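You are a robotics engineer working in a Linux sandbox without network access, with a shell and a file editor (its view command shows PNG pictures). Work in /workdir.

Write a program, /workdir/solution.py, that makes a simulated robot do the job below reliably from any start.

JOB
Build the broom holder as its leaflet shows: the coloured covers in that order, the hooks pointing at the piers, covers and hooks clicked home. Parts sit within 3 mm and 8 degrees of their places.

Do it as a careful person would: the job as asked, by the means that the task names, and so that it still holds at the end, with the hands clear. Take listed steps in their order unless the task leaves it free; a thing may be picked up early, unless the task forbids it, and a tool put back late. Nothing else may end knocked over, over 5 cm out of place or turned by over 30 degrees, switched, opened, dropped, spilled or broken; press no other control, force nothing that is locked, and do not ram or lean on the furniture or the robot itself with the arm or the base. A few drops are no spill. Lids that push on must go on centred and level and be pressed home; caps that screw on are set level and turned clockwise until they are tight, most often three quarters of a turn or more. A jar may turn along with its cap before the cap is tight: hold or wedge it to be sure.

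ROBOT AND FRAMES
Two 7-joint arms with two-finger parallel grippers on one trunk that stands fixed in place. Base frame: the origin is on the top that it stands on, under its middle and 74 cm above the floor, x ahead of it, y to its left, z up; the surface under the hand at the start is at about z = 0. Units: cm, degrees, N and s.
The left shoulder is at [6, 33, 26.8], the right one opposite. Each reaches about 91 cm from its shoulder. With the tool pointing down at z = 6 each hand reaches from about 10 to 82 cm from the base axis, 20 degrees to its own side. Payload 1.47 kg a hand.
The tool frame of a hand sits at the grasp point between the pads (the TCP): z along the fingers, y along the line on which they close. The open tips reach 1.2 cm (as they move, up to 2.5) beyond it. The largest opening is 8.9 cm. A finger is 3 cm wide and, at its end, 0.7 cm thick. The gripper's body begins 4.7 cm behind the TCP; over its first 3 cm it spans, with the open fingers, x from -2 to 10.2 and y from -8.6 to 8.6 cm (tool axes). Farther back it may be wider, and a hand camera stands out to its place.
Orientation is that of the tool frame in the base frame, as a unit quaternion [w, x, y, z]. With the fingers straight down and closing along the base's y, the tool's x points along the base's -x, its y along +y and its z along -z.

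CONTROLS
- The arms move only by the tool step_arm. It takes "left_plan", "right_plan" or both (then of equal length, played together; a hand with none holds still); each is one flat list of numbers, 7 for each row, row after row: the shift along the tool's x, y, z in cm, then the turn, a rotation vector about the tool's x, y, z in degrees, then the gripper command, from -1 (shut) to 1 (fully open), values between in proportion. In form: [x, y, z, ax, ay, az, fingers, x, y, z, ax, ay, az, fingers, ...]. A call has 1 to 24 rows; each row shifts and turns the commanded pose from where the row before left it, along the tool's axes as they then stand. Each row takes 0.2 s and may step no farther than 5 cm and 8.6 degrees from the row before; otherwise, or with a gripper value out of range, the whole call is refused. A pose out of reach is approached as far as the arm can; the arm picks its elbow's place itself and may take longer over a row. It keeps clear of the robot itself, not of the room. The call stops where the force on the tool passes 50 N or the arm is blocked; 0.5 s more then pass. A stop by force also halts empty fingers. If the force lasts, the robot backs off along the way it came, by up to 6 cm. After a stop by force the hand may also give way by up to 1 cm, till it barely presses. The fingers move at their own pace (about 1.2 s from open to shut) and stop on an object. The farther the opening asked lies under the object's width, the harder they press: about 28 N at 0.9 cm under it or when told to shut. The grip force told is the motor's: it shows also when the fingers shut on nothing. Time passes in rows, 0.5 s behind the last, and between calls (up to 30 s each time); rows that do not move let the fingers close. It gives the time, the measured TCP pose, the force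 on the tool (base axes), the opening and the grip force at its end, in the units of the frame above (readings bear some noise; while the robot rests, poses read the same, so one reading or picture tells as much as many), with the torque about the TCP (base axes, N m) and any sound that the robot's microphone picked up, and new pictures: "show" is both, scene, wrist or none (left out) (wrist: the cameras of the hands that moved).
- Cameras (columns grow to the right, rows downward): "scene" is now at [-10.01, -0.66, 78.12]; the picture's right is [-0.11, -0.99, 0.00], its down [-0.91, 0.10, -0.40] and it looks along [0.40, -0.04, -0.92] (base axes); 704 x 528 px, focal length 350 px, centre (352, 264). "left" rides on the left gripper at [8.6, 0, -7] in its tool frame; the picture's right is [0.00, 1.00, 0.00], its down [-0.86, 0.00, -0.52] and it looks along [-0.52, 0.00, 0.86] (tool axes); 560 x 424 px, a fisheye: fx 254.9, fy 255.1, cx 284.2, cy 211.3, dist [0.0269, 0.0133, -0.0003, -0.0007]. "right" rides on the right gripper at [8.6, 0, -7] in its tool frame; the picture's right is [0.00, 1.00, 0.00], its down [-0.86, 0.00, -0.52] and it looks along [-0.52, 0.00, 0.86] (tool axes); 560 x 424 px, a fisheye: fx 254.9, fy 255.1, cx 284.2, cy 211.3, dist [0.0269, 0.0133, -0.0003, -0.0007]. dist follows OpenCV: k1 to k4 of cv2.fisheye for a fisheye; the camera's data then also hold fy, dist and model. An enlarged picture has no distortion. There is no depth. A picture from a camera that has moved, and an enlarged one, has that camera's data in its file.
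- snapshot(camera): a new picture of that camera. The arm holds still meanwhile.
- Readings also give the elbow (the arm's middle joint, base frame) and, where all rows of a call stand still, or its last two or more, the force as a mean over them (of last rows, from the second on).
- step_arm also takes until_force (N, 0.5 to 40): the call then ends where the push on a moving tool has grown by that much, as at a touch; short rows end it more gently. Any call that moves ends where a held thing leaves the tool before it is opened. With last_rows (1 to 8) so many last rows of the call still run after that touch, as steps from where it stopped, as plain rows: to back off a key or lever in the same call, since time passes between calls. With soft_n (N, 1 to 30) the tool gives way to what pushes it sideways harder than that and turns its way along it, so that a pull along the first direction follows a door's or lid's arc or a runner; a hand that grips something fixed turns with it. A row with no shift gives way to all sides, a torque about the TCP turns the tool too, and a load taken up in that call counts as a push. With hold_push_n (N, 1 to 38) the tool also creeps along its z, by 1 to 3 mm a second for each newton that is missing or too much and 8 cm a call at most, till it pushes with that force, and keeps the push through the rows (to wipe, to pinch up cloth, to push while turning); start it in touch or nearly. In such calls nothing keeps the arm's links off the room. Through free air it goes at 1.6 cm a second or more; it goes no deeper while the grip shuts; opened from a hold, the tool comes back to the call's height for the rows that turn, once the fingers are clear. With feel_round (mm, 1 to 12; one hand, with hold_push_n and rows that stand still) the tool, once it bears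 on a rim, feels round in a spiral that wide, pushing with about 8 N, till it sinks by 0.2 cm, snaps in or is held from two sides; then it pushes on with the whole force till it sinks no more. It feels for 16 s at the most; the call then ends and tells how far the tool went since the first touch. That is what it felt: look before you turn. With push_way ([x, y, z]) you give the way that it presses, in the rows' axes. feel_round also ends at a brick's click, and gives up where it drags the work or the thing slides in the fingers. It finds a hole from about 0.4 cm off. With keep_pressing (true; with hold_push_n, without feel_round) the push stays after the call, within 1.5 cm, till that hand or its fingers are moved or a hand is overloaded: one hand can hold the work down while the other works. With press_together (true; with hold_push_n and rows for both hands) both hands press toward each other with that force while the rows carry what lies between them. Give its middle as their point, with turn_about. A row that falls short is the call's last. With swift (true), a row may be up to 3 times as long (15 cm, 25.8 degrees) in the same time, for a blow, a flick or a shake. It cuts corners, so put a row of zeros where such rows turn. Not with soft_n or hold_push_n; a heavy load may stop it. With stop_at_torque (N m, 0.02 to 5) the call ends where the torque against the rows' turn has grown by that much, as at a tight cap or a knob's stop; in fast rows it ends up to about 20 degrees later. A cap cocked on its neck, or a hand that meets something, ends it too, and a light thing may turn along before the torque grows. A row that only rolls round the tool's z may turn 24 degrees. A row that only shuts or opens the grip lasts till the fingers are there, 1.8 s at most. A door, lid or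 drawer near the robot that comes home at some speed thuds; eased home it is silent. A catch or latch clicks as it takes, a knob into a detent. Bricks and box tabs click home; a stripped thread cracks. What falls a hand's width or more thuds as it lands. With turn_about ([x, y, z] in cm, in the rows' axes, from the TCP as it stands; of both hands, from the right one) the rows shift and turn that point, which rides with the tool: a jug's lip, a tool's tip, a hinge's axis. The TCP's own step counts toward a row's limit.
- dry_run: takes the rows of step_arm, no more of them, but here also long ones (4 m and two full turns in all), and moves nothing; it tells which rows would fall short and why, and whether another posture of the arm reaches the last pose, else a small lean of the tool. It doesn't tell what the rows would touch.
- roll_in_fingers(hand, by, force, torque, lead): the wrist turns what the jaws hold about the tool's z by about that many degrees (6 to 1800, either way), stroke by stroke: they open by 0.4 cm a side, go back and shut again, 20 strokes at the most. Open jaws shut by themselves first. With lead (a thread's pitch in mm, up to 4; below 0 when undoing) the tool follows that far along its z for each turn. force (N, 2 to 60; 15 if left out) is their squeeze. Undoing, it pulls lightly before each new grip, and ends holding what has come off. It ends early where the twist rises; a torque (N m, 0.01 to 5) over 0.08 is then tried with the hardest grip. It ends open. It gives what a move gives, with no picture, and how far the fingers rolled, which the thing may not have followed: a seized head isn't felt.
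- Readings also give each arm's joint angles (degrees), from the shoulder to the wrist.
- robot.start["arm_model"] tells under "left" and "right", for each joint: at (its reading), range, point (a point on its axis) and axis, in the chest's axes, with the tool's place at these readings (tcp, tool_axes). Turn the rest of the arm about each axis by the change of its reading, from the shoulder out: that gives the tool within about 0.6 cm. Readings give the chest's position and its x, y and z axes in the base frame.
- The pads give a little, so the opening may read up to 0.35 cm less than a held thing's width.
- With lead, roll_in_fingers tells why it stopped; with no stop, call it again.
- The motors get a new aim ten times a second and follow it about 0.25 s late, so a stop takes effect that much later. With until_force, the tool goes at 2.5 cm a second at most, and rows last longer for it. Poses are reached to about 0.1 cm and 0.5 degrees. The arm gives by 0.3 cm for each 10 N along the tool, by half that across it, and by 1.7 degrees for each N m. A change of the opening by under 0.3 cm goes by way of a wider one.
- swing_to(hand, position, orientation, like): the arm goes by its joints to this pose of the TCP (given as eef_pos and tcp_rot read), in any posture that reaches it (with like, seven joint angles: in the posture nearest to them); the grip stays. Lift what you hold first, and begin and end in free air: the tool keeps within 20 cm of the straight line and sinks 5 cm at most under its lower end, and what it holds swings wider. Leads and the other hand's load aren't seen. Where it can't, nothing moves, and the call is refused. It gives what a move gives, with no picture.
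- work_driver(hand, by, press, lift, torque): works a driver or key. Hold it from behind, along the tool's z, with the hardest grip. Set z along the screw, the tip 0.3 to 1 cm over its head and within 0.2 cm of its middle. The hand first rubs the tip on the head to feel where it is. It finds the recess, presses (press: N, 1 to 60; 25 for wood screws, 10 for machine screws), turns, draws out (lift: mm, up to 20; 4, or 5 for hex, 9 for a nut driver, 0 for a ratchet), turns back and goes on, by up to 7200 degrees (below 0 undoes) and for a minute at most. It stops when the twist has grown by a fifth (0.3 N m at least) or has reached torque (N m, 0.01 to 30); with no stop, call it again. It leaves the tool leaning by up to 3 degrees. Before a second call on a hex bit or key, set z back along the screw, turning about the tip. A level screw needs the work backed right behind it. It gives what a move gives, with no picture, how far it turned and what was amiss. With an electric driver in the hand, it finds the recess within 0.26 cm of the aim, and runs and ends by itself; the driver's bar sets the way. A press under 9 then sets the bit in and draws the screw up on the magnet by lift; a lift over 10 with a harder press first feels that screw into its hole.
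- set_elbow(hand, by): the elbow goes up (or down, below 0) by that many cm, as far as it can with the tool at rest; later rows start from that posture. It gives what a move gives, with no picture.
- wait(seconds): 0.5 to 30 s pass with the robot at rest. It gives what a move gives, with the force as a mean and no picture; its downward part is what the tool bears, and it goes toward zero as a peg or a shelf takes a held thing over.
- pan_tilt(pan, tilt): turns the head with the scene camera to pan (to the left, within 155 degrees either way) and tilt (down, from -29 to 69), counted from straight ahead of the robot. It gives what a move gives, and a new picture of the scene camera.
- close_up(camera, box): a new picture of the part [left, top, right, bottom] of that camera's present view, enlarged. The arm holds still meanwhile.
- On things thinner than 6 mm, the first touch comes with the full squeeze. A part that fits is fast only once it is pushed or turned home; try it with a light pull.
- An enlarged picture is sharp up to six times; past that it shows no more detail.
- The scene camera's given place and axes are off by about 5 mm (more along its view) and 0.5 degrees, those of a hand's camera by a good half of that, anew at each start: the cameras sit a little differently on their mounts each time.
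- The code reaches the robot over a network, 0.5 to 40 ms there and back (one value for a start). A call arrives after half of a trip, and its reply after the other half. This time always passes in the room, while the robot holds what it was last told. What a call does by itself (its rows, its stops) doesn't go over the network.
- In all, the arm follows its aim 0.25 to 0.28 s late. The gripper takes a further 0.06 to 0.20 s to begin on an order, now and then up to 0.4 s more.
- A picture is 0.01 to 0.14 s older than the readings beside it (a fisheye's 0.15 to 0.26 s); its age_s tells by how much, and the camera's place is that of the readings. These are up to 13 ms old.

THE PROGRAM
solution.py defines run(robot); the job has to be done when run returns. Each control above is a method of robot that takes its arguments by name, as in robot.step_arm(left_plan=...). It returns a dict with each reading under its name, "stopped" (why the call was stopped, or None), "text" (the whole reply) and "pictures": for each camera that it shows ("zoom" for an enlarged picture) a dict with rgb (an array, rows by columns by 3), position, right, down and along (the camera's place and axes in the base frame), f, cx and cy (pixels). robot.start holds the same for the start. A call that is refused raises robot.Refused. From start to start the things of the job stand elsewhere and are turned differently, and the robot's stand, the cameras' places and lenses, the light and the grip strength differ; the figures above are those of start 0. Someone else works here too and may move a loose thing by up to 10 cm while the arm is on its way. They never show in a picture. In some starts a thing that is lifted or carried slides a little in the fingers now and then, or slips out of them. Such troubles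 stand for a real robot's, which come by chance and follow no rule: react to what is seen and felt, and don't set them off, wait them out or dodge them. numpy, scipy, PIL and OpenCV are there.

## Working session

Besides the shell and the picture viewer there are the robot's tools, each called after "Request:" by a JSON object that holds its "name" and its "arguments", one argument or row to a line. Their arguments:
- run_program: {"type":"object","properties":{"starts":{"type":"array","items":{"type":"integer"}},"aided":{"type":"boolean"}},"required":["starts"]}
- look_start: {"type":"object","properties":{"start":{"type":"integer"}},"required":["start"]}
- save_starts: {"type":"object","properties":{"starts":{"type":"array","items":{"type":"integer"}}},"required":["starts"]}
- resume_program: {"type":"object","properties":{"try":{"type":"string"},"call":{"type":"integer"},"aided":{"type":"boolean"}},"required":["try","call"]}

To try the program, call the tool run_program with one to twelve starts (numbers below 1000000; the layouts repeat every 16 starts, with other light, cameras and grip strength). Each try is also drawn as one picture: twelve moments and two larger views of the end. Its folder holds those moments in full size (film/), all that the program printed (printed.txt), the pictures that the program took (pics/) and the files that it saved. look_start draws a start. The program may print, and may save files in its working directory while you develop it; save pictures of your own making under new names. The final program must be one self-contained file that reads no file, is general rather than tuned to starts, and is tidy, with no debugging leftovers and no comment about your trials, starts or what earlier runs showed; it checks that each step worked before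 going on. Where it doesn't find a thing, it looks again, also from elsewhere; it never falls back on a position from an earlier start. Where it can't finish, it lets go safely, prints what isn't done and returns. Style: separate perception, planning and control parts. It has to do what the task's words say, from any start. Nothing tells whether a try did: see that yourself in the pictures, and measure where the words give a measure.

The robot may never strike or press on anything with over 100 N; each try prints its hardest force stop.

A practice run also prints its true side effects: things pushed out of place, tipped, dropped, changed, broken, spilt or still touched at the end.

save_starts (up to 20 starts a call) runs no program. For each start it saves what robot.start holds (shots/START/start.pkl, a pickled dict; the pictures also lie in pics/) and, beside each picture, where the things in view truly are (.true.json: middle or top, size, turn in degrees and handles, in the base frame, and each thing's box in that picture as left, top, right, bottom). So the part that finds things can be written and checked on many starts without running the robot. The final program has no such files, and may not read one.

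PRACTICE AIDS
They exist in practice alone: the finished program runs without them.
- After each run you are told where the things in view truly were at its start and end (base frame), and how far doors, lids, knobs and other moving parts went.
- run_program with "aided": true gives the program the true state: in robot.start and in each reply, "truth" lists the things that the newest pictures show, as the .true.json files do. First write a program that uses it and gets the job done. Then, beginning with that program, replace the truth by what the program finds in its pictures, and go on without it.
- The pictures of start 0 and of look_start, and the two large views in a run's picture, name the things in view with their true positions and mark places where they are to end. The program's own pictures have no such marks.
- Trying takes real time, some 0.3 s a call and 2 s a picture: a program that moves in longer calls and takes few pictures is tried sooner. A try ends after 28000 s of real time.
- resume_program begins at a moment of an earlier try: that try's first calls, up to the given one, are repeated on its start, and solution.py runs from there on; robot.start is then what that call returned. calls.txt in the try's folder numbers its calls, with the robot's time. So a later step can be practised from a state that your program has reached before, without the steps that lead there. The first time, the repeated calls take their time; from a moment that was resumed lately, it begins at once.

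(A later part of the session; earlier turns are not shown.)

```bash
cd /workdir && ls && wc -l src/*.py && cat src/0_head.py src/a_geometry.py src/b_models.py
```

```text
dev
mk.sh
mo.py
mont.py
pics
runs
shots
solution.py
src
src_v1
src_v2
src_v3
src_v4
start0
tl.py
    13 src/0_head.py
   119 src/a_geometry.py
   156 src/b_models.py
   254 src/c_edges.py
   422 src/d_search.py
   155 src/e_world.py
   189 src/f_arms.py
   328 src/g_grasps.py
   200 src/h_control.py
   158 src/i_scout.py
   344 src/j_job.py
  2338 total
import contextlib
import functools
import heapq
import itertools
from collections import Counter
from dataclasses import dataclass

import cv2
import numpy as np
from scipy import ndimage
from scipy.spatial import ConvexHull
from scipy.spatial.transform import Rotation

# --------------------------------------------------------------------------
# Geometry.  Poses are 4 x 4 matrices; units are cm, degrees and newtons.
# --------------------------------------------------------------------------

X, Y, Z = np.eye(3)


def unit(v):
    return v / np.linalg.norm(v, axis=-1, keepdims=True)


def shift(*p):
    T = np.eye(4)
    T[:3, 3] = p
    return T


def turn(axis, degrees=1.0):
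    """The turn about an axis; with no angle given, the axis is a rotation vector."""
    T = np.eye(4)
    T[:3, :3] = cv2.Rodrigues(np.radians(degrees) * np.asarray(axis, float))[0]
    return T


def frame(x, y, z, origin):
    T = shift(*origin)
    T[:3, :3] = np.column_stack([x, y, z])
    return T


def inverse(T):
    return frame(*T[:3, :3], -T[:3, :3].T @ T[:3, 3])


def carry(T, points):
    return np.asarray(points, float) @ T[:3, :3].T + T[:3, 3]


def nudge(T, d):
    """T shifted by d[:3] and turned about its own origin by d[3:], both in the outer axes."""
    out = turn(d[3:]) @ T
    out[:3, 3] = T[:3, 3] + d[:3]
    return out


def difference(A, B):
    """The nudge that takes B to A."""
    spin = Rotation.from_matrix(A[:3, :3] @ B[:3, :3].T).as_rotvec(degrees=True)
    return np.concatenate([A[:3, 3] - B[:3, 3], spin])


def gap(A, B):
    """Distance and angle between two poses."""
    d = difference(A, B)
    return np.linalg.norm(d[:3]), np.linalg.norm(d[3:])


def angle_between(a, b):
    return np.degrees(np.arccos(np.clip(unit(a) @ unit(b), -1, 1)))


def heading(v):
    return np.degrees(np.arctan2(v[1], v[0]))


def ring(radius, z, x=0.0, y=0.0, corners=24):
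    a = np.linspace(0, 2 * np.pi, corners, endpoint=False)
    return np.column_stack([x + radius * np.cos(a), y + radius * np.sin(a), np.full(corners, z)])


def rectangle(half_x, half_y, z, x=0.0, y=0.0):
    return np.array([[x + i * half_x, y + j * half_y, z] for i, j in ((-1, -1), (1, -1), (1, 1), (-1, 1))])


class Solid:
    """A convex body, known by its corners and by the planes that bound it."""

    def __init__(self, corners, planes=None):
        self.corners = np.asarray(corners, float)
        if planes is None:
            planes = np.unique(ConvexHull(self.corners).equations.round(5), axis=0)
        self.planes = planes

    def at(self, T):
        return Solid(carry(T, self.corners), self.planes @ inverse(T))

    def clearance(self, points):
        """How far the points lie outside (a lower bound; negative inside)."""
        return (points @ self.planes[:, :3].T + self.planes[:, 3]).max(-1)

    def meets(self, origin, rays, reach=np.inf):
        """Whether origin + t * ray is inside for some t between 0 and reach."""
        height = self.planes[:, :3] @ origin + self.planes[:, 3]
        slope = rays @ self.planes[:, :3].T
        t = -height / np.where(np.abs(slope) < 1e-9, 1e-9, slope)
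        first = np.where(slope < 0, t, 0).max(1)
        last = np.where(slope < 0, np.inf, t).min(1)
        return np.maximum(first, 0) < np.minimum(last, reach)


def block(xs, ys, zs, bevel=0.0):
    corners = np.array(list(itertools.product(xs, ys, zs)), float)
    if bevel:
        inward = bevel * np.sign(corners.mean(0) - corners)
        corners = np.vstack([corners + inward * (1 - axis) for axis in np.eye(3)])
    return Solid(corners)


def drum(radius, z0, z1, x=0.0, y=0.0, bevel=0.0, corners=24):
    levels = [(radius, z0 + bevel), (radius, z1 - bevel)]
    if bevel:
        levels += [(radius - bevel, z0), (radius - bevel, z1)]
    return Solid(np.vstack([ring(r, z, x, y, corners) for r, z in levels]))


def placed(solids, T):
    return [solid.at(T) for solid in solids]


# --------------------------------------------------------------------------
# Models: the kit, what stands round it, and the gripper
# --------------------------------------------------------------------------

class Shape:
    """Convex solids, the contrast of their outline (None: unused) and outlines marked on their faces."""

    def __init__(self, solids, contrast, marks=()):
        self.solids, self.contrast, self.marks = solids, contrast, list(marks)
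        self.corners = np.vstack([solid.corners for solid in solids])
        self.middle = (self.corners.min(0) + self.corners.max(0)) / 2


# The rail's x runs from the pier that has no stud to the far end, its y from the sockets to the piers.
PLATE_HALF, PLATE_Z, PIER_Z, PIN_Z = (17.5, 4.2), 3.2, 6.0, 6.9
PIER_XS, PIER_Y, SOCKET_Y = (-16.0, -8.0, 0.0, 8.0, 16.0), 1.4, -3.0
AXLE_XS = tuple(x - 3.0 for x in PIER_XS[1:])
RAIL = Shape(
    [block((-19.5, 19.5), (-4.8, 4.8), (0, 1.8)), block((-17.5, 17.5), (-4.2, 4.2), (1.8, PLATE_Z))]
    + [block((x - 0.75, x + 0.75), (PIER_Y - 1.9, PIER_Y + 1.9), (PLATE_Z, PIER_Z)) for x in PIER_XS]
    + [drum(0.4, PIER_Z, PIN_Z, x, PIER_Y, corners=8) for x in PIER_XS[1:]],
    None,
    [(rectangle(*PLATE_HALF, PLATE_Z), Z, -1)]
    + [(rectangle(0.52, 0.52, PLATE_Z, x, SOCKET_Y), Z, 1) for x in PIER_XS]
    + [(ring(0.415, PLATE_Z, x, PIER_Y), Z, 1) for x in AXLE_XS])

# Each part's origin is the middle of its underside as it is fitted; a hook's nose points along y.
AXLE = Shape([drum(0.4, 0, 4.9, bevel=0.12)], 0, [(ring(0.28, 4.9), Z, 0), (ring(0.28, 0), -Z, 0)])
ROLLER = Shape([drum(1.7, 0, 2.72, bevel=0.1, corners=32)], 1,
               [(ring(0.44, 2.6), Z, 1), (ring(0.44, 0.12), -Z, 1)])
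COVER = Shape([block((-2.38, 2.38), (-1.88, 1.88), (0, 1.1), 0.03)], 0,
              [(ring(0.47, z, x), side, 1) for x in (-1.5, 1.5) for z, side in ((1.1, Z), (0.0, -Z))])
COVER_TOP = rectangle(2.38, 1.88, 1.1)
COLOURS = ('red', 'yellow', 'green', 'blue')
HOOK_COLLAR = block((-0.8, 0.8), (-0.8, 0.8), (1.1, 1.43), 0.08)
HOOK = Shape([Solid(np.vstack([rectangle(0.39, 0.39, 0), rectangle(0.5, 0.5, 0.14), rectangle(0.5, 0.5, 1.1)])),
              HOOK_COLLAR,
              block((-0.56, 0.56), (-0.4, 0.4), (1.35, 4.3), 0.09),
              block((-0.56, 0.56), (-0.4, 1.48), (3.78, 4.5), 0.09)], 1)


@dataclass(eq=False)
class Kind:
    """What all parts of one sort have in common."""

    name: str
    shape: Shape
    symmetries: np.ndarray  # the poses that map the part onto itself
    pinches: tuple  # the axes along which fingers may close on it
    rests: tuple  # the turns in which it may be put down, each with a cost
    seats: list  # where it goes, in the rail's frame
    entry: float  # how far above its seat it first meets the rail
    clicks: bool


def symmetries(shape, spins):
    flip = shift(*shape.middle) @ turn(X, 180) @ shift(*-shape.middle)
    return np.array([turn(Z, 360 * k / spins) @ end for end in (np.eye(4), flip) for k in range(spins)])


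UPRIGHT = np.eye(4)
AXLES = Kind('axle', AXLE, symmetries(AXLE, 18), (Y, Z), ((turn(X, 90), 0),),
             [shift(x, PIER_Y, 2.0) for x in AXLE_XS], 1.2, False)
ROLLERS = Kind('roller', ROLLER, symmetries(ROLLER, 18), (Y,), ((UPRIGHT, 0),),
               [shift(x, PIER_Y, PLATE_Z) for x in AXLE_XS], PIN_Z - PLATE_Z, False)
COVERS = Kind('cover', COVER, symmetries(COVER, 2), (Y, X), ((UPRIGHT, 0),),
              [shift(x + 1.5, PIER_Y, PIER_Z) for x in AXLE_XS], PIN_Z - PIER_Z, True)
HOOKS = Kind('hook', HOOK, np.array([UPRIGHT]), (X, -X, Y, -Y, Z, -Z),
             ((turn(X, 3), 0), (turn(X, 98), 1.0), (turn(X, -75), 1.2), (turn(Y, 94), 2.0), (turn(Y, -94), 2.0)),
             [shift(x, SOCKET_Y, 2.1) for x in PIER_XS], 1.1, True)
STEPS = (AXLES, ROLLERS, COVERS, HOOKS)

# By the material that a search goes for: the tint by which it shows from near, and the kinds made of it.
MATERIALS = {'black': ('dark', (HOOKS, ROLLERS)), **{colour: (colour, (COVERS,)) for colour in COLOURS},
             'steel': ('steel', (AXLES,))}

CLOTH_COLOURS, CLOTH_Z = ('red', 'yellow', 'green'), 5.0
TRAY_HALF, TRAY_FLOOR, TRAY_RIM = np.array([13.96, 9.96]), 0.4, 1.4
RACK_X, RACK_AXLE_YS = -9.5, (-6.6, -2.2, 2.2, 6.6)


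def tray_shape(racks, hole):
    """A tray with racks, each given by its x, its height and the y of its holes."""
    x, y = TRAY_HALF
    solids = [block((-x, x), (-y, y), (0, TRAY_FLOOR))]
    for s in (-1, 1):
        solids += [block((s * (x - 0.3), s * x), (-y, y), (0, TRAY_RIM)),
                   block((-x, x), (s * (y - 0.3), s * y), (0, TRAY_RIM))]
        solids += [block((s * (x - 0.65), s * x), (t * (y - 0.65), t * y), (0, TRAY_RIM)) for t in (-1, 1)]
    marks = [(rectangle(x - 0.15, y - 0.15, TRAY_RIM), Z, 1)]
    for x, z, ys in racks:
        solids.append(block((x - 1.1, x + 1.1), (ys[0] - 1.1, ys[-1] + 1.1), (0, z)))
        marks += [(rectangle(1.1, ys[-1] + 1.1, z, x), Z, -1)] + [(rectangle(hole, hole, z, x, y), Z, 1) for y in ys if hole]
    return Shape(solids, None, marks)


AXLE_TRAY = tray_shape([(RACK_X, 1.8, RACK_AXLE_YS)], 0)
HOOK_TRAY = tray_shape([(-10.0, 1.6, (-5, 0, 5)), (-4.5, 1.6, (-2.5, 2.5))], 0.55)
TRAYS = (AXLE_TRAY, HOOK_TRAY)

# The leaflet's origin is the middle of its lower edge; it leans back along x.  SHEET has x to the reader's right.
SHEET, SHEET_SIZE = turn(Y, 30) @ frame(-Y, Z, -X, (0, 21, 0)), np.array([42.0, 29.7])
SHEET_CORNERS = carry(SHEET, rectangle(*SHEET_SIZE / 2, 0, *SHEET_SIZE / 2))
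LEAFLET = Shape([Solid(np.vstack([SHEET_CORNERS, SHEET_CORNERS[2:] * [1.1, 1, 0]]))], None,
                [(SHEET_CORNERS, SHEET[:3, 2], 0)])

# Kept clear of, in the leaflet's frame: the walls behind and beside the table, and the shelf above it.
ROOM = [block((17, 60), (-150, 150), (0, 120)), block((-120, 60), (-150, -86), (0, 120)),
        block((-4, 60), (-150, 150), (64, 120))]
HEAD_STAND = [drum(6.0, 0, 8.5, corners=12), block((-13, 8), (-3, 3), (8, 12)), block((-9, 2.5), (-4, 4), (12, 75))]


def finger_tip(width):
    """How far the finger tips reach beyond the TCP at this opening."""
    return np.sqrt(5.5 ** 2 - (width / 2 - 0.9) ** 2) - 2.99


@functools.lru_cache(maxsize=None)
def finger_solids(width):
    tip, inner = finger_tip(width), width / 2
    outer = max(5.5, inner + 4.2)
    solids = []
    for s in (-1, 1):
        link = ((inner + 0.3, 3.7), (inner + 1.7, 3.7), (outer, 6.5), (outer, 8.0), (inner + 0.3, 8.0))
        solids += [block((-1.5, 1.5), (s * inner, s * (inner + 0.7)), (tip - 4.2, tip)),
                   block((-0.9, 0.9), (s * (inner + 0.5), s * (inner + 1.4)), (tip - 4.6, tip - 1.1)),
                   Solid([[x, s * y, tip - back] for x in (-1.2, 1.2) for y, back in link])]
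    return solids


PALM = [Solid(np.vstack([rectangle(2.0, 5.2, -4.7), rectangle(3.3, 5.2, -9.0), rectangle(3.8, 4.4, -14.5)])),
        block((-5.6, -2.5), (-1.5, 1.5), (-11.7, -7.7)),
        block((-1.3, 1.3), (-1.3, 1.3), (-2.5, 0.1)).at(shift(8.6, 0, -7) @ turn(Y, -31.2)),
        Solid([[x, y, z - dz] for x, z in ((3, -11.0), (8.6, -7.8)) for y in (-1, 1) for dz in (0, 1.2)])]


def skin(solid, spacing):
    """Points spread over a solid's surface."""
    points = [solid.corners]
    for a, b, c in solid.corners[ConvexHull(solid.corners).simplices]:
        n = int(np.ceil(max(np.linalg.norm(b - a), np.linalg.norm(c - a), np.linalg.norm(c - b)) / spacing))
        points.append([a + (b - a) * i / n + (c - a) * j / n for i in range(n + 1) for j in range(n + 1 - i)])
    points = np.vstack(points)
    return points[np.unique(np.round(points / spacing), axis=0, return_index=True)[1]]


@functools.lru_cache(maxsize=None)
def finger_points(width):
    """Points on the fingers, closest together at the tips."""
    fine, coarse = (np.vstack([skin(solid, spacing) for solid in finger_solids(width)]) for spacing in (0.45, 1.1))
    return np.vstack([fine[fine[:, 2] > finger_tip(width) - 1.6], coarse])


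PALM_POINTS = np.vstack([skin(solid, 1.6) for solid in PALM])
```

```bash
cd /workdir && cat src/c_edges.py src/d_search.py
```

```text
# --------------------------------------------------------------------------
# Perception 1: pictures, and fitting the edges of a known shape to them
# --------------------------------------------------------------------------

class Lens:
    """A pinhole or fisheye lens; points are in the camera's own frame."""

    def __init__(self, picture):
        self.f = np.array([picture['f'], picture.get('fy', picture['f'])])
        self.centre = np.array([picture['cx'], picture['cy']]) - 0.5
        self.bend = np.append(np.asarray(picture['dist'])[3::-1], 1.0) if picture.get('model') == 'fisheye' else None

    def project(self, points):
        if self.bend is None:
            return self.f * points[..., :2] / np.maximum(points[..., 2:], 1e-3) + self.centre
        aside = np.linalg.norm(points[..., :2], axis=-1, keepdims=True) + 1e-9
        angle = np.minimum(np.arctan2(aside, points[..., 2:]), 1.6)
        return self.f * angle * np.polyval(self.bend, angle ** 2) * points[..., :2] / aside + self.centre

    def rays(self, pixels):
        flat = (pixels - self.centre) / self.f
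        if self.bend is not None:
            angle = radius = np.linalg.norm(flat, axis=-1, keepdims=True) + 1e-9
            for _ in range(6):
                angle = radius / np.polyval(self.bend, angle ** 2)
            flat = flat * np.tan(np.minimum(angle, 1.5)) / radius
        return np.concatenate([flat, np.ones_like(flat[..., :1])], -1)


class HandCamera:
    """What is known of a hand's camera: its pose on the tool, and the hue that it sees on the table."""

    def __init__(self, picture, tool):
        along = unit(np.array(picture['along']))
        down = unit(np.cross(along, picture['right']))
        self.mount = self.given = inverse(tool) @ frame(np.cross(down, along), down, along, picture['position'])
        self.lens, self.size = Lens(picture), np.array(picture['rgb'].shape[1::-1])
        self.table_hue = np.zeros(2)


class View:
    """A hand camera's picture, with the tool pose that it was taken from and the solids that screen it."""

    def __init__(self, picture, tool, source, screens=()):
        self.image = cv2.GaussianBlur(picture['rgb'].astype(np.float32), (0, 0), 0.8)
        self.lens = Lens(picture)
        self.size = np.array(self.image.shape[1::-1])
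        self.tool, self.source, self.screens = tool, source, list(screens)
        self.veil = np.zeros(self.image.shape[:2], np.float32)  # the pixels behind which anything may be

    @property
    def camera(self):
        return self.tool @ self.source.mount

    def project(self, points):
        return self.lens.project(carry(inverse(self.camera), points))

    def rays(self, pixels):
        """Directions (base axes) through the pixels, each one cm long along the camera's axis."""
        return self.lens.rays(pixels) @ self.camera[:3, :3].T

    def scale(self, point):
        """Pixels per cm at this point."""
        local = carry(inverse(self.camera), point)
        return self.lens.f[0] / max(local[2] if self.lens.bend is None else np.linalg.norm(local), 1.0)

    def inside(self, pixels, margin=0.0):
        framed = ((pixels >= margin) & (pixels <= self.size - 1 - margin)).all(-1)
        if self.lens.bend is None:
            return framed
        return framed & (np.linalg.norm((pixels - self.lens.centre) / self.lens.f, axis=-1) < 1.08)

    def hidden(self, solids, pixels, depth=np.inf):
        origin, rays = self.camera[:3, 3], self.rays(pixels)
        hit = np.zeros(len(pixels), bool)
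        for solid in solids:
            hit |= solid.meets(origin, rays, depth)
        return hit


def lookup(image, pixels):
    """Bilinear samples of an image at an array of pixels with two leading axes."""
    return cv2.remap(image, pixels.astype(np.float32), None, cv2.INTER_LINEAR, borderMode=cv2.BORDER_REPLICATE)


def trace(view, T, corners, spacing):
    """Points along the outline of convex corners as the view sees it, with outward normals."""
    flat = view.project(carry(T, corners))
    a = cv2.convexHull(flat.astype(np.float32), returnPoints=False)[:, 0]
    b = np.roll(a, -1)
    length = np.linalg.norm(flat[b] - flat[a], axis=1) + 1e-9
    end = np.cumsum(length)
    count = int(np.clip(end[-1] / spacing, 8, 160))
    s = (np.arange(count) + 0.5) * end[-1] / count
    k = np.searchsorted(end, s)
    points = corners[b[k]] + ((end[k] - s) / length[k])[:, None] * (corners[a[k]] - corners[b[k]])
    along = (flat[b[k]] - flat[a[k]]) / length[k, None]
    return points, np.column_stack([along[:, 1], -along[:, 0]])


def expected_edges(view, shape, T, others=(), spacing=5.0):
    """The shape's edges that the view should show: points (shape frame), normals and contrasts."""
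    own, camera = placed(shape.solids, T), view.camera
    front = list(others) + view.screens
    found = [(np.zeros((0, 3)), np.zeros((0, 2)), np.zeros(0))]
    outlines = [] if shape.contrast is None else [(s.corners, None, shape.contrast) for s in shape.solids]
    for corners, facing, contrast in outlines + shape.marks:
        if facing is not None and unit(camera[:3, 3] - carry(T, corners.mean(0))) @ T[:3, :3] @ facing < 0.25:
            continue
        points, normals = trace(view, T, corners, spacing)
        found.append((points, normals, np.full(len(points), contrast + (10 if facing is None else 0))))
    points, normals, contrast = (np.concatenate(column) for column in zip(*found))
    rim = contrast > 5
    world = carry(T, points)
    pixels, depth = view.project(world), carry(inverse(camera), world)[:, 2]
    keep = view.inside(pixels, 4) & (depth > 1)
    keep &= ~view.hidden(own, pixels + 2.5 * normals * rim[:, None], np.where(rim, np.inf, depth - 0.25))
    keep &= ~view.hidden(front, pixels + 2.5 * normals, depth - 0.25)
    keep &= ndimage.map_coordinates(view.veil, (pixels - 4 * normals).T[::-1], order=0) < 0.5
    return points[keep], normals[keep], (contrast - 10 * rim)[keep]


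def edge_strength(view, pixels, normals, contrast):
    """How sharply the colour changes across edges, for rows of pixels with one column for each edge.

    A contrast of 1 asks for a darker inside, -1 for a lighter one, 0 for any change.
    """
    inner, outer = (lookup(view.image, pixels + side * normals) for side in (-1.2, 1.2))
    change = (outer - inner) / np.sqrt(0.5 * (outer + inner).mean(-1, keepdims=True) + 10) / 8
    light = change.mean(-1)
    hue = np.linalg.norm(change - light[..., None], axis=-1)
    signed = light * contrast
    return np.where(contrast == 0, np.abs(light), np.maximum(signed, -0.3 * signed)) + hue


class Sighting:
    """The edges that one view shows within some reach (cm) of where a shape's edges are expected."""

    FAINT = 0.035

    def __init__(self, view, shape, T, reach, others=()):
        self.view = view
        self.points, self.normals, contrast = expected_edges(view, shape, T, others)
        self.scale = view.scale(T[:3, 3])
        self.target = view.project(carry(T, self.points))
        self.strength = np.zeros(len(self.points))
        if not len(self.points):
            return
        span = int(np.clip(reach * self.scale, 3, 60))
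        steps = np.arange(-span - 1.0, span + 2)
        s = edge_strength(view, self.target + steps[:, None, None] * self.normals, self.normals, contrast).T
        left, middle, right = s[:, :-2], s[:, 1:-1], s[:, 2:]
        merit = np.sqrt(middle) * ((middle >= left) & (middle >= right)) * (1 - 0.5 * (steps[1:-1] / span) ** 2)
        best = np.arange(len(s)), merit.argmax(1)
        fine = 0.5 * (right[best] - left[best]) / np.maximum(2 * middle[best] - left[best] - right[best], 1e-6)
        self.target = self.target + (steps[1:-1][best[1]] + np.clip(fine, -0.5, 0.5))[:, None] * self.normals
        self.strength = np.where(merit[best] > 0, middle[best], 0)

    def errors(self, T):
        """Edge errors (cm), their weights, the points and the errors' slopes by the points."""
        world = carry(T, self.points)
        probes = world + 0.01 * np.vstack([np.zeros(3), np.eye(3)])[:, None]
        error = ((self.view.project(probes) - self.target) * self.normals).sum(-1) / self.scale
        weight = np.clip(self.strength / self.FAINT - 0.7, 0, 2) / 2
        return error[0], weight, world, (error[1:] - error[0]).T / 0.01

    def agreement(self, T):
        """For each expected edge point, how well (0 to 1) the picture bears it out."""
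        error, weight, _, _ = self.errors(T)
        return np.minimum(2 * weight, 1) * np.exp(-0.5 * (error / (0.025 + 0.6 / self.scale)) ** 2)


def level_doubt(sideways, upward, yaw):
    return [sideways, sideways, upward, 0.02, 0.02, yaw]


def pose_slopes(world, slope, origin):
    return np.hstack([slope, np.radians(np.cross(world - origin, slope))])


def fit_shape(views, shape, T, doubt, reaches=(0.4, 0.2, 0.1, 0.06), others=()):
    """The pose near T whose edges best match the views, and the share of its edges that were seen.

    doubt gives how far T may be off, along and about the base axes, or a full 6 x 6 stiffness.
    """
    stiffness = np.diag(1 / np.square(doubt)) if np.ndim(doubt) == 1 else doubt
    guess = T
    for reach in reaches:
        sightings = [Sighting(view, shape, T, reach, others) for view in views]
        for _ in range(4):
            H, g = stiffness.copy(), stiffness @ difference(T, guess)
            for sighting in sightings:
                error, weight, world, slope = sighting.errors(T)
                J = pose_slopes(world, slope, T[:3, 3])
                weight = weight / (1 + (error / (0.3 * reach)) ** 2) ** 2 / (0.05 + 0.5 * reach) ** 2
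                H += J.T @ (weight[:, None] * J)
                g += J.T @ (weight * error)
            T = nudge(T, -np.linalg.solve(H, g))
    seen = np.concatenate([sighting.agreement(T) for sighting in sightings])
    return T, seen.sum() / max(len(seen), 25)


def edges_shown(views, shape, T, offsets, play, others=(), spacing=8.0):
    """For each view, and T shifted by each of the offsets: the strengths of the shape's edges, give or take some play."""
    for view in views:
        points, normals, contrast = expected_edges(view, shape, T, others, spacing)
        if len(points):
            pixels, aside = view.project(carry(T, points) + offsets[:, None]), play * view.scale(T[:3, 3])
            yield np.max([edge_strength(view, pixels + side * normals, normals, contrast) for side in (-aside, 0, aside)], 0)


def grid(radius, count):
    return np.mgrid[-radius:radius:count * 1j, -radius:radius:count * 1j, :1].reshape(3, -1).T


def slid(views, shape, T, radius, others=()):
    """T shifted sideways, within a radius, to where the views show most of the shape's edges."""
    offsets = grid(radius, 21)
    score = -1e-3 * np.linalg.norm(offsets, axis=1)
    for strength in edges_shown(views, shape, T, offsets, 0.03 * radius, others):
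        score += np.minimum(strength, 0.2).sum(1)
    return shift(*offsets[score.argmax()]) @ T


def calibrate(views, shapes, poses, starts=None):
    """Fit the pose of the views' camera on its hand together with the poses of shapes that stand on the table.

    starts gives, for each view, where that view alone shows the shapes.  Gives their poses and the share of edges seen.
    """
    source, count = views[0].source, len(shapes)
    stiffness = np.diag(1 / np.square([0.3] * 3 + [0.4] * 3 + level_doubt(5, 0.001, 10) * count))
    priors = [source.given] + [shift(0, 0, -T[2, 3]) @ T for T in poses]
    for stage, reach in enumerate((0.4, 0.25, 0.12, 0.06, 0.06)):
        rough = starts and not stage
        sightings = [(k, Sighting(view, shapes[k], starts[n][k] if rough else poses[k], reach))
                     for n, view in enumerate(views) for k in range(count)]
        for tolerance in (2.0, 1.0, 0.5, 0.25, 0.12) if rough else (0.3 * reach,) * 4:
            H = stiffness.copy()
            g = stiffness @ np.concatenate([difference(T, prior) for T, prior in zip([source.mount, *poses], priors)])
            for k, sighting in sightings:
                error, weight, world, slope = sighting.errors(poses[k])
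                axes, eye = sighting.view.tool[:3, :3], sighting.view.camera[:3, 3]
                J = np.zeros((len(error), count + 1, 6))
                J[:, 0] = (-pose_slopes(world, slope, eye).reshape(-1, 3) @ axes).reshape(-1, 6)
                J[:, k + 1] = pose_slopes(world, slope, poses[k][:3, 3])
                J = J.reshape(len(error), len(H))
                weight = weight / (1 + (error / tolerance) ** 2) ** 2 / (0.05 + 0.5 * reach) ** 2
                H += J.T @ (weight[:, None] * J)
                g += J.T @ (weight * error)
            steps = -np.linalg.solve(H, g).reshape(-1, 6)
            source.mount, *poses = (nudge(T, step) for T, step in zip([source.mount, *poses], steps))
    return poses, np.concatenate([sighting.agreement(poses[k]) for k, sighting in sightings]).mean()


# --------------------------------------------------------------------------
# Perception 2: colours, and finding things in a top view made of many pictures
# --------------------------------------------------------------------------

def ramp(value, zero, one):
    return np.clip((value - zero) / (one - zero), 0, 1)


def log_colours(view):
    """Log brightness, redness and blueness of every pixel."""
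    red, green, blue = np.log(view.image + 4).transpose(2, 0, 1)
    return np.dstack([green, red - green, blue - green])


def open_pixels(view, solids=()):
    """Which pixels show neither the hand nor one of these solids."""
    coarse = np.mgrid[2:view.size[1]:4, 2:view.size[0]:4][::-1].transpose(1, 2, 0)
    pixels = coarse.reshape(-1, 2).astype(float)
    shut = view.hidden(view.screens + list(solids), pixels) | ~view.inside(pixels)
    shut = ndimage.binary_dilation(shut.reshape(coarse.shape[:2]), iterations=2)
    return cv2.resize((~shut).astype(np.float32), tuple(view.size), interpolation=cv2.INTER_NEAREST) * (1 - view.veil)


def learn_table_hue(views):
    """Set each camera's table hue from wide views, which mostly show the table."""
    for source in {view.source for view in views}:
        hues = [log_colours(view)[open_pixels(view) > 0][::7, 1:] for view in views if view.source is source]
        hues = np.vstack(hues)
        source.table_hue = np.median(hues, 0)
        for radius in (0.1, 0.05, 0.05):
            source.table_hue = np.median(hues[np.linalg.norm(hues - source.table_hue, axis=1) < radius], 0)


class Tints:
    """A picture's colours relative to the table's, and how much (0 to 1) each pixel looks like a material."""

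    TRAY_LIGHT, TRAY_HUE = -0.3, np.array([-0.18, 0.27])

    def __init__(self, view, screens=()):
        self.view, self.open = view, open_pixels(view, screens)
        colours = log_colours(view)
        hue = colours[..., 1:] - view.source.table_hue
        light = colours[..., 0]
        table, tray = ((np.linalg.norm(hue - h, axis=-1) < 0.06) & (self.open > 0) for h in (0, self.TRAY_HUE))
< truncated lines 299-400 >
...[1:])
    T = fit_shape(views, shape, T, doubt, (0.6 * radius, 0.4))[0]
    T = fit_shape(views, shape, slid(views, details, T, radius), doubt, (0.4, 0.2, 0.1))[0]
    return T, fit_shape(views, details, T, doubt, (0.2,))[1]


def find_rail(top, shape=RAIL, last=None):
    """The rail's pose, or None; each view has its own vote on how it lies.

    A rail that was seen before has not been turned round, but what is fitted to it blurs its outline.
    """
    layer = top.layers(2.5, 'white', 'wood', *() if last is None else ('black', *COLOURS)).max(0)
    guesses = both_ways(top.rectangles(layer, (19.5, 4.8), 1.5, np.arange(0, 180, 3), 2, 0.2))
    if last is not None:
        guesses = [best_fit(top.views, shape, [T @ shift(*offset) for offset in grid(2.2, 3)], level_doubt(2, 0.001, 4),
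                            (1.2, 0.6, 0.3))[0] for T in guesses + [last] if T[:3, 0] @ last[:3, 0] > 0]
    votes = [sum(align_rail([view], shape, T, 2.0)[1] for view in top.views) for T in guesses]
    return align_rail(top.views, shape, guesses[np.argmax(votes)], 2.0)[0] if guesses else None


def find_trays(top):
    """The poses of the axles' tray and of the hooks' tray, or None."""
    guesses = top.rectangles(top.layers(1.2, 'tray')[0], TRAY_HALF, 1.5, np.arange(0, 180, 3), 2)
    if len(guesses) < 2:
        return None
    fits = [[best_fit(top.views, shape, both_ways([guess]), level_doubt(1, 0.005, 3), (0.8, 0.5, 0.3, 0.2))
             for guess in guesses] for shape in TRAYS]
    k = int(fits[1][1][1] + fits[0][0][1] < fits[1][0][1] + fits[0][1][1])
    return fits[0][k][0], fits[1][1 - k][0]


def read_leaflet(views, leaflet):
    """The covers' colours from left to right in the leaflet's plan view, or None."""
    step = 0.1
    cells = np.mgrid[27:41.5:step, 1.5:8:step, :1][..., 0].transpose(1, 2, 0)
    points = carry(leaflet @ SHEET, cells)
    total, weights = np.zeros((len(COLOURS), *cells.shape[:2])), np.zeros(cells.shape[:2])
    for view in views:
        tints, pixels = Tints(view), view.project(points)
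        weight = lookup(tints.open, pixels) * view.inside(pixels) * view.scale(points.mean((0, 1))) ** 4
        total += [weight * lookup(tints.of(colour), pixels) for colour in COLOURS]
        weights += weight
    maps = ndimage.gaussian_filter(total / np.maximum(weights, 1), (0, 0.3 / step, 0.3 / step))
    spots = np.array([cells[np.unravel_index(layer.argmax(), layer.shape)][:2] for layer in maps])
    order = np.argsort(spots[:, 0])
    in_a_row = np.ptp(spots[:, 1]) < 1.0 and np.diff(spots[order, 0]).min() > 1.2
    return [COLOURS[k] for k in order] if in_a_row and maps.max((1, 2)).min() > 0.25 else None


def find_cloths(top, free):
    """Hulls round the coloured patches that are too large to be covers."""
    coloured = (top.layers(1.0, *CLOTH_COLOURS).max(0) > 0.5) & free
    labels, count = ndimage.label(ndimage.binary_opening(coloured, iterations=2))
    patches = [top.cells[labels == k + 1] for k in range(count)]
    return [Solid([[*cell, z] for cell in patch[ConvexHull(patch).vertices] for z in (-9, CLOTH_Z)])
            for patch in patches if len(patch) * top.STEP ** 2 > 50]


def veil_cloth(view):
    """Leave out what a view shows of a cloth, which may hang over a part."""
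    tints = Tints(view)
    view.veil = (np.max([tints.of(colour) for colour in CLOTH_COLOURS], 0) > 0.5).astype(np.float32)


def long_streaks(layer, length):
    """The part of a layer that runs on straight for this many cells."""
    streaks = np.zeros_like(layer)
    for angle in np.radians(np.arange(0, 180, 6)):
        reach = np.round(length / 2 * np.array([np.cos(angle), np.sin(angle)])).astype(int)
        line = np.zeros((length + 1, length + 1), np.uint8)
        cv2.line(line, tuple((length // 2 - reach).tolist()), tuple((length // 2 + reach).tolist()), 1)
        streaks = np.maximum(streaks, cv2.morphologyEx(layer, cv2.MORPH_OPEN, line))
    return streaks


def find_spots(top, material, free, most):
    """Points at which something small of a material may be, the likeliest first."""
    heights = np.array([0.9, 1.6, 2.6, 3.6])
    layers = np.array([ndimage.gaussian_filter(top.layers(z, material)[0], 0.45 / top.STEP) for z in heights])
    score = (layers.max(0) + layers.mean(0)) / 2
    score -= long_streaks(score, 40)
    score *= free & (score == ndimage.maximum_filter(score, 5))
    return [np.append(top.cells[cell], np.average(heights, weights=layers[:, cell[0], cell[1]] ** 2))
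            for cell in top.peaks(score, 0.18, 2.6, most)]


class Volume:
    """How much the space round a point looks like a material from all views at once."""

    STEP, SIZE = 0.15, np.array([64, 64, 64])

    def __init__(self, views, material, point, others):
        self.corner = np.append(point[:2] - self.STEP * self.SIZE[:2] / 2, max(point[2] - 5, -0.3))
        self.points = self.corner + self.STEP * np.moveaxis(np.indices(self.SIZE), 0, -1)
        flat = self.points.reshape(self.SIZE[0], -1, 3)
        total, weights = np.zeros((2, *flat.shape[:2]))
        for view in views:
            tints, pixels = Tints(view), view.project(flat)
            weight = lookup(tints.open, pixels) * view.inside(pixels)
            total += weight * np.log(0.15 + 0.85 * lookup(cv2.blur(tints.of(material), (3, 3)), pixels))
            weights += weight
        values = np.exp(total / np.maximum(weights, 1)) * (weights > 1.5)
        self.values = values.reshape(self.SIZE).astype(np.float32)
        self.put(others, 0.35)
        self.values[self.points[..., 2] < -0.1] = -1

    def put(self, solids, value):
        self.values[Obstacles(solids).clearance(self.points, 0.1, table=False) < 0] = value

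    def fill(self, axes, places, points):
        """The mean value at some points, for each of the axes (3 x 3) with each of its places."""
        world = (points @ axes.transpose(0, 2, 1))[:, None] + (places - self.corner)[..., None, :]
        i, j, k = np.moveaxis(np.clip(np.rint(world / self.STEP).astype(np.int32), 0, self.SIZE - 1), -1, 0)
        return self.values[i, j, k].mean(-1)

    def poses(self, kind, most):
        """Some distinct poses in which a part fills the volume best, with how well they do."""
        core, body = core_and_body(kind.shape)
        lattice, values = self.points[8:-8:2, 8:-8:2, ::2].reshape(-1, 3), self.values[8:-8:2, 8:-8:2, ::2].ravel()
        places = lattice[np.argsort(-values)[:min(400, max((values > 0.6).sum(), 20))]]
        axes = distinct_turns(kind)
        coarse = np.vstack([self.fill(some, places[None], body[::len(body) // 32]) for some in np.array_split(axes, 12)])
        random, found = np.random.default_rng(0), []
        for k in np.argsort(-coarse.max(1))[:30]:
            R, place = axes[k], places[coarse[k].argmax()]
            for scale in (1, 1, 0.7, 0.5, 0.35, 0.25):
                spread = scale * random.normal(size=(80, 6)) * (np.arange(80) > 0)[:, None]
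                Rs, moved = Rotation.from_rotvec(0.12 * spread[:, 3:]).as_matrix() @ R, place + 0.13 * spread[:, :3]
                fills = self.fill(Rs, moved[:, None], body)[:, 0]
                R, place = Rs[fills.argmax()], moved[fills.argmax()]
            found.append((fills.max(), frame(*R.T, place) @ shift(*-core)))
        return distinct(kind, found, most)


def misfit(kind, A, B):
    """How far apart the middles of two poses of a part are, and by what angle they differ at the least."""
    traces = np.einsum('sij,ij->s', A[:3, :3] @ kind.symmetries[:, :3, :3], B[:3, :3])
    angle = np.degrees(np.arccos(np.clip((traces.max() - 1) / 2, -1, 1)))
    if len(kind.symmetries) > 4:
        angle = np.degrees(np.arccos(min(abs(A[:3, 2] @ B[:3, 2]), 1)))
    return np.linalg.norm(carry(A, kind.shape.middle) - carry(B, kind.shape.middle)), angle


def alike(kind, A, B, distance, angle):
    return (np.array(misfit(kind, A, B)) < (distance, angle)).all()


def distinct(kind, scored, most):
    """The best of some scored poses of a part, without those that are like a better one."""
    best = []
    for score, T in sorted(scored, key=lambda item: -item[0]):
        if len(best) < most and all(not alike(kind, T, other, 0.5, 20) for _, other in best):
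            best.append((score, T))
    return best


@functools.lru_cache(maxsize=None)
def core_and_body(shape):
    """A point deep in the shape, and points just under its surface, counted from that point."""
    points = [p + 0.1 * unit(solid.corners.mean(0) - p) for solid in shape.solids for p in [skin(solid, 0.5)]]
    core = shape.middle * Z
    return core, np.vstack(points) - core


@functools.lru_cache(maxsize=None)
def distinct_turns(kind):
    """Turns that come within about 15 degrees of every way in which the part can lie."""
    tips = [turn(Z, yaw) @ turn(X, tilt) for tilt in range(0, 181, 18)
            for yaw in np.arange(0, 360, 360 / max(round(20 * np.sin(np.radians(tilt))), 1))
            if tilt <= 90 or len(kind.symmetries) == 1]
    spins = range(0, 720 // max(len(kind.symmetries), 2), 20)
    return np.array([(tip @ turn(Z, spin))[:3, :3] for tip in tips for spin in spins])


FREE_DOUBT = [0.5, 0.5, 0.5, 12, 12, 12]


def axle_guesses(views, point, others, most=8):
    """Poses near a point in which an axle, standing or lying level, would have the edges that the views show."""
    around, offsets, found = Obstacles(others), grid(4.0, 55), []
    rests = [UPRIGHT] + [turn(Z, yaw) @ shift(0, 2.45, 0.4) @ turn(X, 90) for yaw in range(0, 180, 7)]
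    for floor, rest in itertools.product((0.0, TRAY_FLOOR, PLATE_Z), rests):
        T = shift(*point[:2], floor) @ rest
        axis = carry(T, np.outer([0.3, 1.4, 2.45, 3.5, 4.6], Z)) + offsets[:, None]
        free = around.clearance(axis, 1.0).min(1) > 0.25
        free &= around.clearance(axis[:, 2] * [1, 1, 0] + Z * (floor - 0.1), 1.0) < 0
        if free.any():
            shown = edges_shown(views, AXLE, T, offsets[free], 0.05, spacing=22.0)
            score = sum(np.log(np.minimum(strength, 0.07).mean(1) + 0.01) for strength in shown) + np.zeros(free.sum())
            found += [(score[k], shift(*offsets[free][k]) @ T) for k in np.argsort(-score)[:6]]
    return [T for _, T in distinct(AXLES, found, most)]


def likeliest_pose(views, volume, kind, point, others):
    """The pose in which a part explains the views best, with its merit: from about 1 up, the part is there."""
    core, body = core_and_body(kind.shape)

    def judged(guess):
        T, share = fit_shape(views, kind.shape, guess, FREE_DOUBT, (0.3, 0.2, 0.1, 0.06), others)
        fill = volume.fill(T[None, :3, :3], carry(T, core)[None, None], body)[0, 0]
        free = Obstacles(others).clearance(carry(T, core + body), 1.0).min()
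        may_be_in_hole = abs(T[2, 2]) > 0.97 and carry(T, kind.shape.corners)[:, 2].min() > -0.15
        return share + 0.5 * fill - max(-free - 0.15, 0) * (not may_be_in_hole) - 0.3 * max(free - 0.3, 0), T

    guesses = [T for fill, T in volume.poses(kind, 5) if fill > 0.55]
    fits = [judged(T) for T in guesses + (axle_guesses(views, point, others) if kind is AXLES else [])]
    merit, T = max(fits, key=lambda fit: fit[0], default=(0, None))
    if merit > 0.65:
        variants = [turn(Z, angle) for angle in (-90, -55, -25, 25, 55, 90, 180) if kind is HOOKS]
        variants += [shift(0, 0, along) for along in (-1.0, -0.5, 0.5, 1.0) if kind is AXLES]
        fits += [judged(T @ variant) for variant in variants]
    return max(fits, key=lambda fit: fit[0], default=(0, None))


def find_parts(views, kinds, material, point, others):
    """Yield the kind and pose of each part that lies in any way near a point, from views from several sides."""
    volume = Volume(views, material, point, others)
    while True:
        fits = [(*likeliest_pose(views, volume, kind, point, others), kind) for kind in kinds]
        merit, T, kind = max(fits, key=lambda fit: fit[0])
        if merit < (1.0 if kind is AXLES else 0.93):
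            return
        yield kind, T
        others = others + placed(kind.shape.solids, T)
        volume.put([Solid(carry(T, kind.shape.middle + 1.15 * (kind.shape.corners - kind.shape.middle)))], 0)


def jaw_stiffness(tool, T, sideways, downward, angle):
    """How well a held part's pose is known: the jaws fix it, but for a slide along their faces and a turn between them."""
    x, y, z = tool[:3, :3].T
    swing = np.radians(np.cross(y, T[:3, 3] - carry(tool, (0, 0, 1.5))))
    modes = np.array([[*x * sideways, 0, 0, 0], [*z * sideways, 0, 0, 0], [*(y * y[2] - Z) * downward, 0, 0, 0],
                      [*swing * angle, *y * angle]])
    return np.linalg.inv(modes.T @ modes + np.diag(np.square([0.03] * 3 + [0.7] * 3)))


def shank_to_end(view, T):
    """The pose of a held axle, moved along itself till its free end is at the first edge on its smooth shank."""
    outward, middle = T[:3, 2] * np.sign(T[:3, 2] @ view.tool[:3, 2]), carry(T, AXLE.middle)
    points, normals, contrast = expected_edges(view, AXLE, T, spacing=3.0)
    end = (np.abs(normals[:, 1]) > 0.8) & ((carry(T, points) - middle) @ outward > 0)
    if end.sum() < 4 or angle_between(outward, middle - view.camera[:3, 3]) < 18:
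        return T
    slides = np.arange(-1.0, 2.2, 0.02)
    pixels = view.project(carry(T, points[end]) + slides[:, None, None] * outward)
    edges = np.median(edge_strength(view, pixels, normals[end], contrast[end]), 1) > 0.06
    return shift(*outward * (slides[edges.argmax()] + 0.06)) @ T if edges.any() and not edges[0] else T


def find_load(view, kind, guess, touched_at=None):
    """The pose of a held part; touched_at is the height that a touch suggests for it.

    A slide shows only in the edges that run across the picture, so these alone are judged.
    """
    pivot = view.tool @ shift(0, 0, 1.5)

    def fit(drop, angle):
        start = shift(0, 0, -drop) @ pivot @ turn(Y, angle) @ inverse(pivot) @ guess
        if kind is AXLES:
            start, doubts, reaches = shank_to_end(view, start), (0.02, 0.08, 0.7), (0.08, 0.05)
        else:
            doubts, reaches = (0.12, 0.3, 4) if drop or angle else (0.04, 0.3, 3), (0.3, 0.15, 0.08, 0.05)
        T = fit_shape([view], kind.shape, start, jaw_stiffness(view.tool, start, *doubts), reaches)[0]
        sighting = Sighting(view, kind.shape, T, 0.05)
        across = sighting.normals[:, 1] ** 2 + 0.02
        merit = across @ sighting.agreement(T) / max(across.sum(), 5)
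        if touched_at is not None:
            merit -= (1.5 if kind is AXLES else 0.3) * min(abs(T[2, 3] - touched_at), 0.5)
        return merit - 0.08 * bool(drop or angle) - 0.006 * abs(angle), T

    merit, T = fit(0, 0)
    if touched_at is None and (kind is AXLES or merit > 0.7):
        return T
    drops, angles = ([0], np.arange(-24, 25, 1.5)) if kind is AXLES else (np.arange(-1, 5) * 0.4, np.arange(-3, 4) * 7.5)
    return max([(merit, T), *itertools.starmap(fit, itertools.product(drops, angles))], key=lambda fit: fit[0])[1]
```

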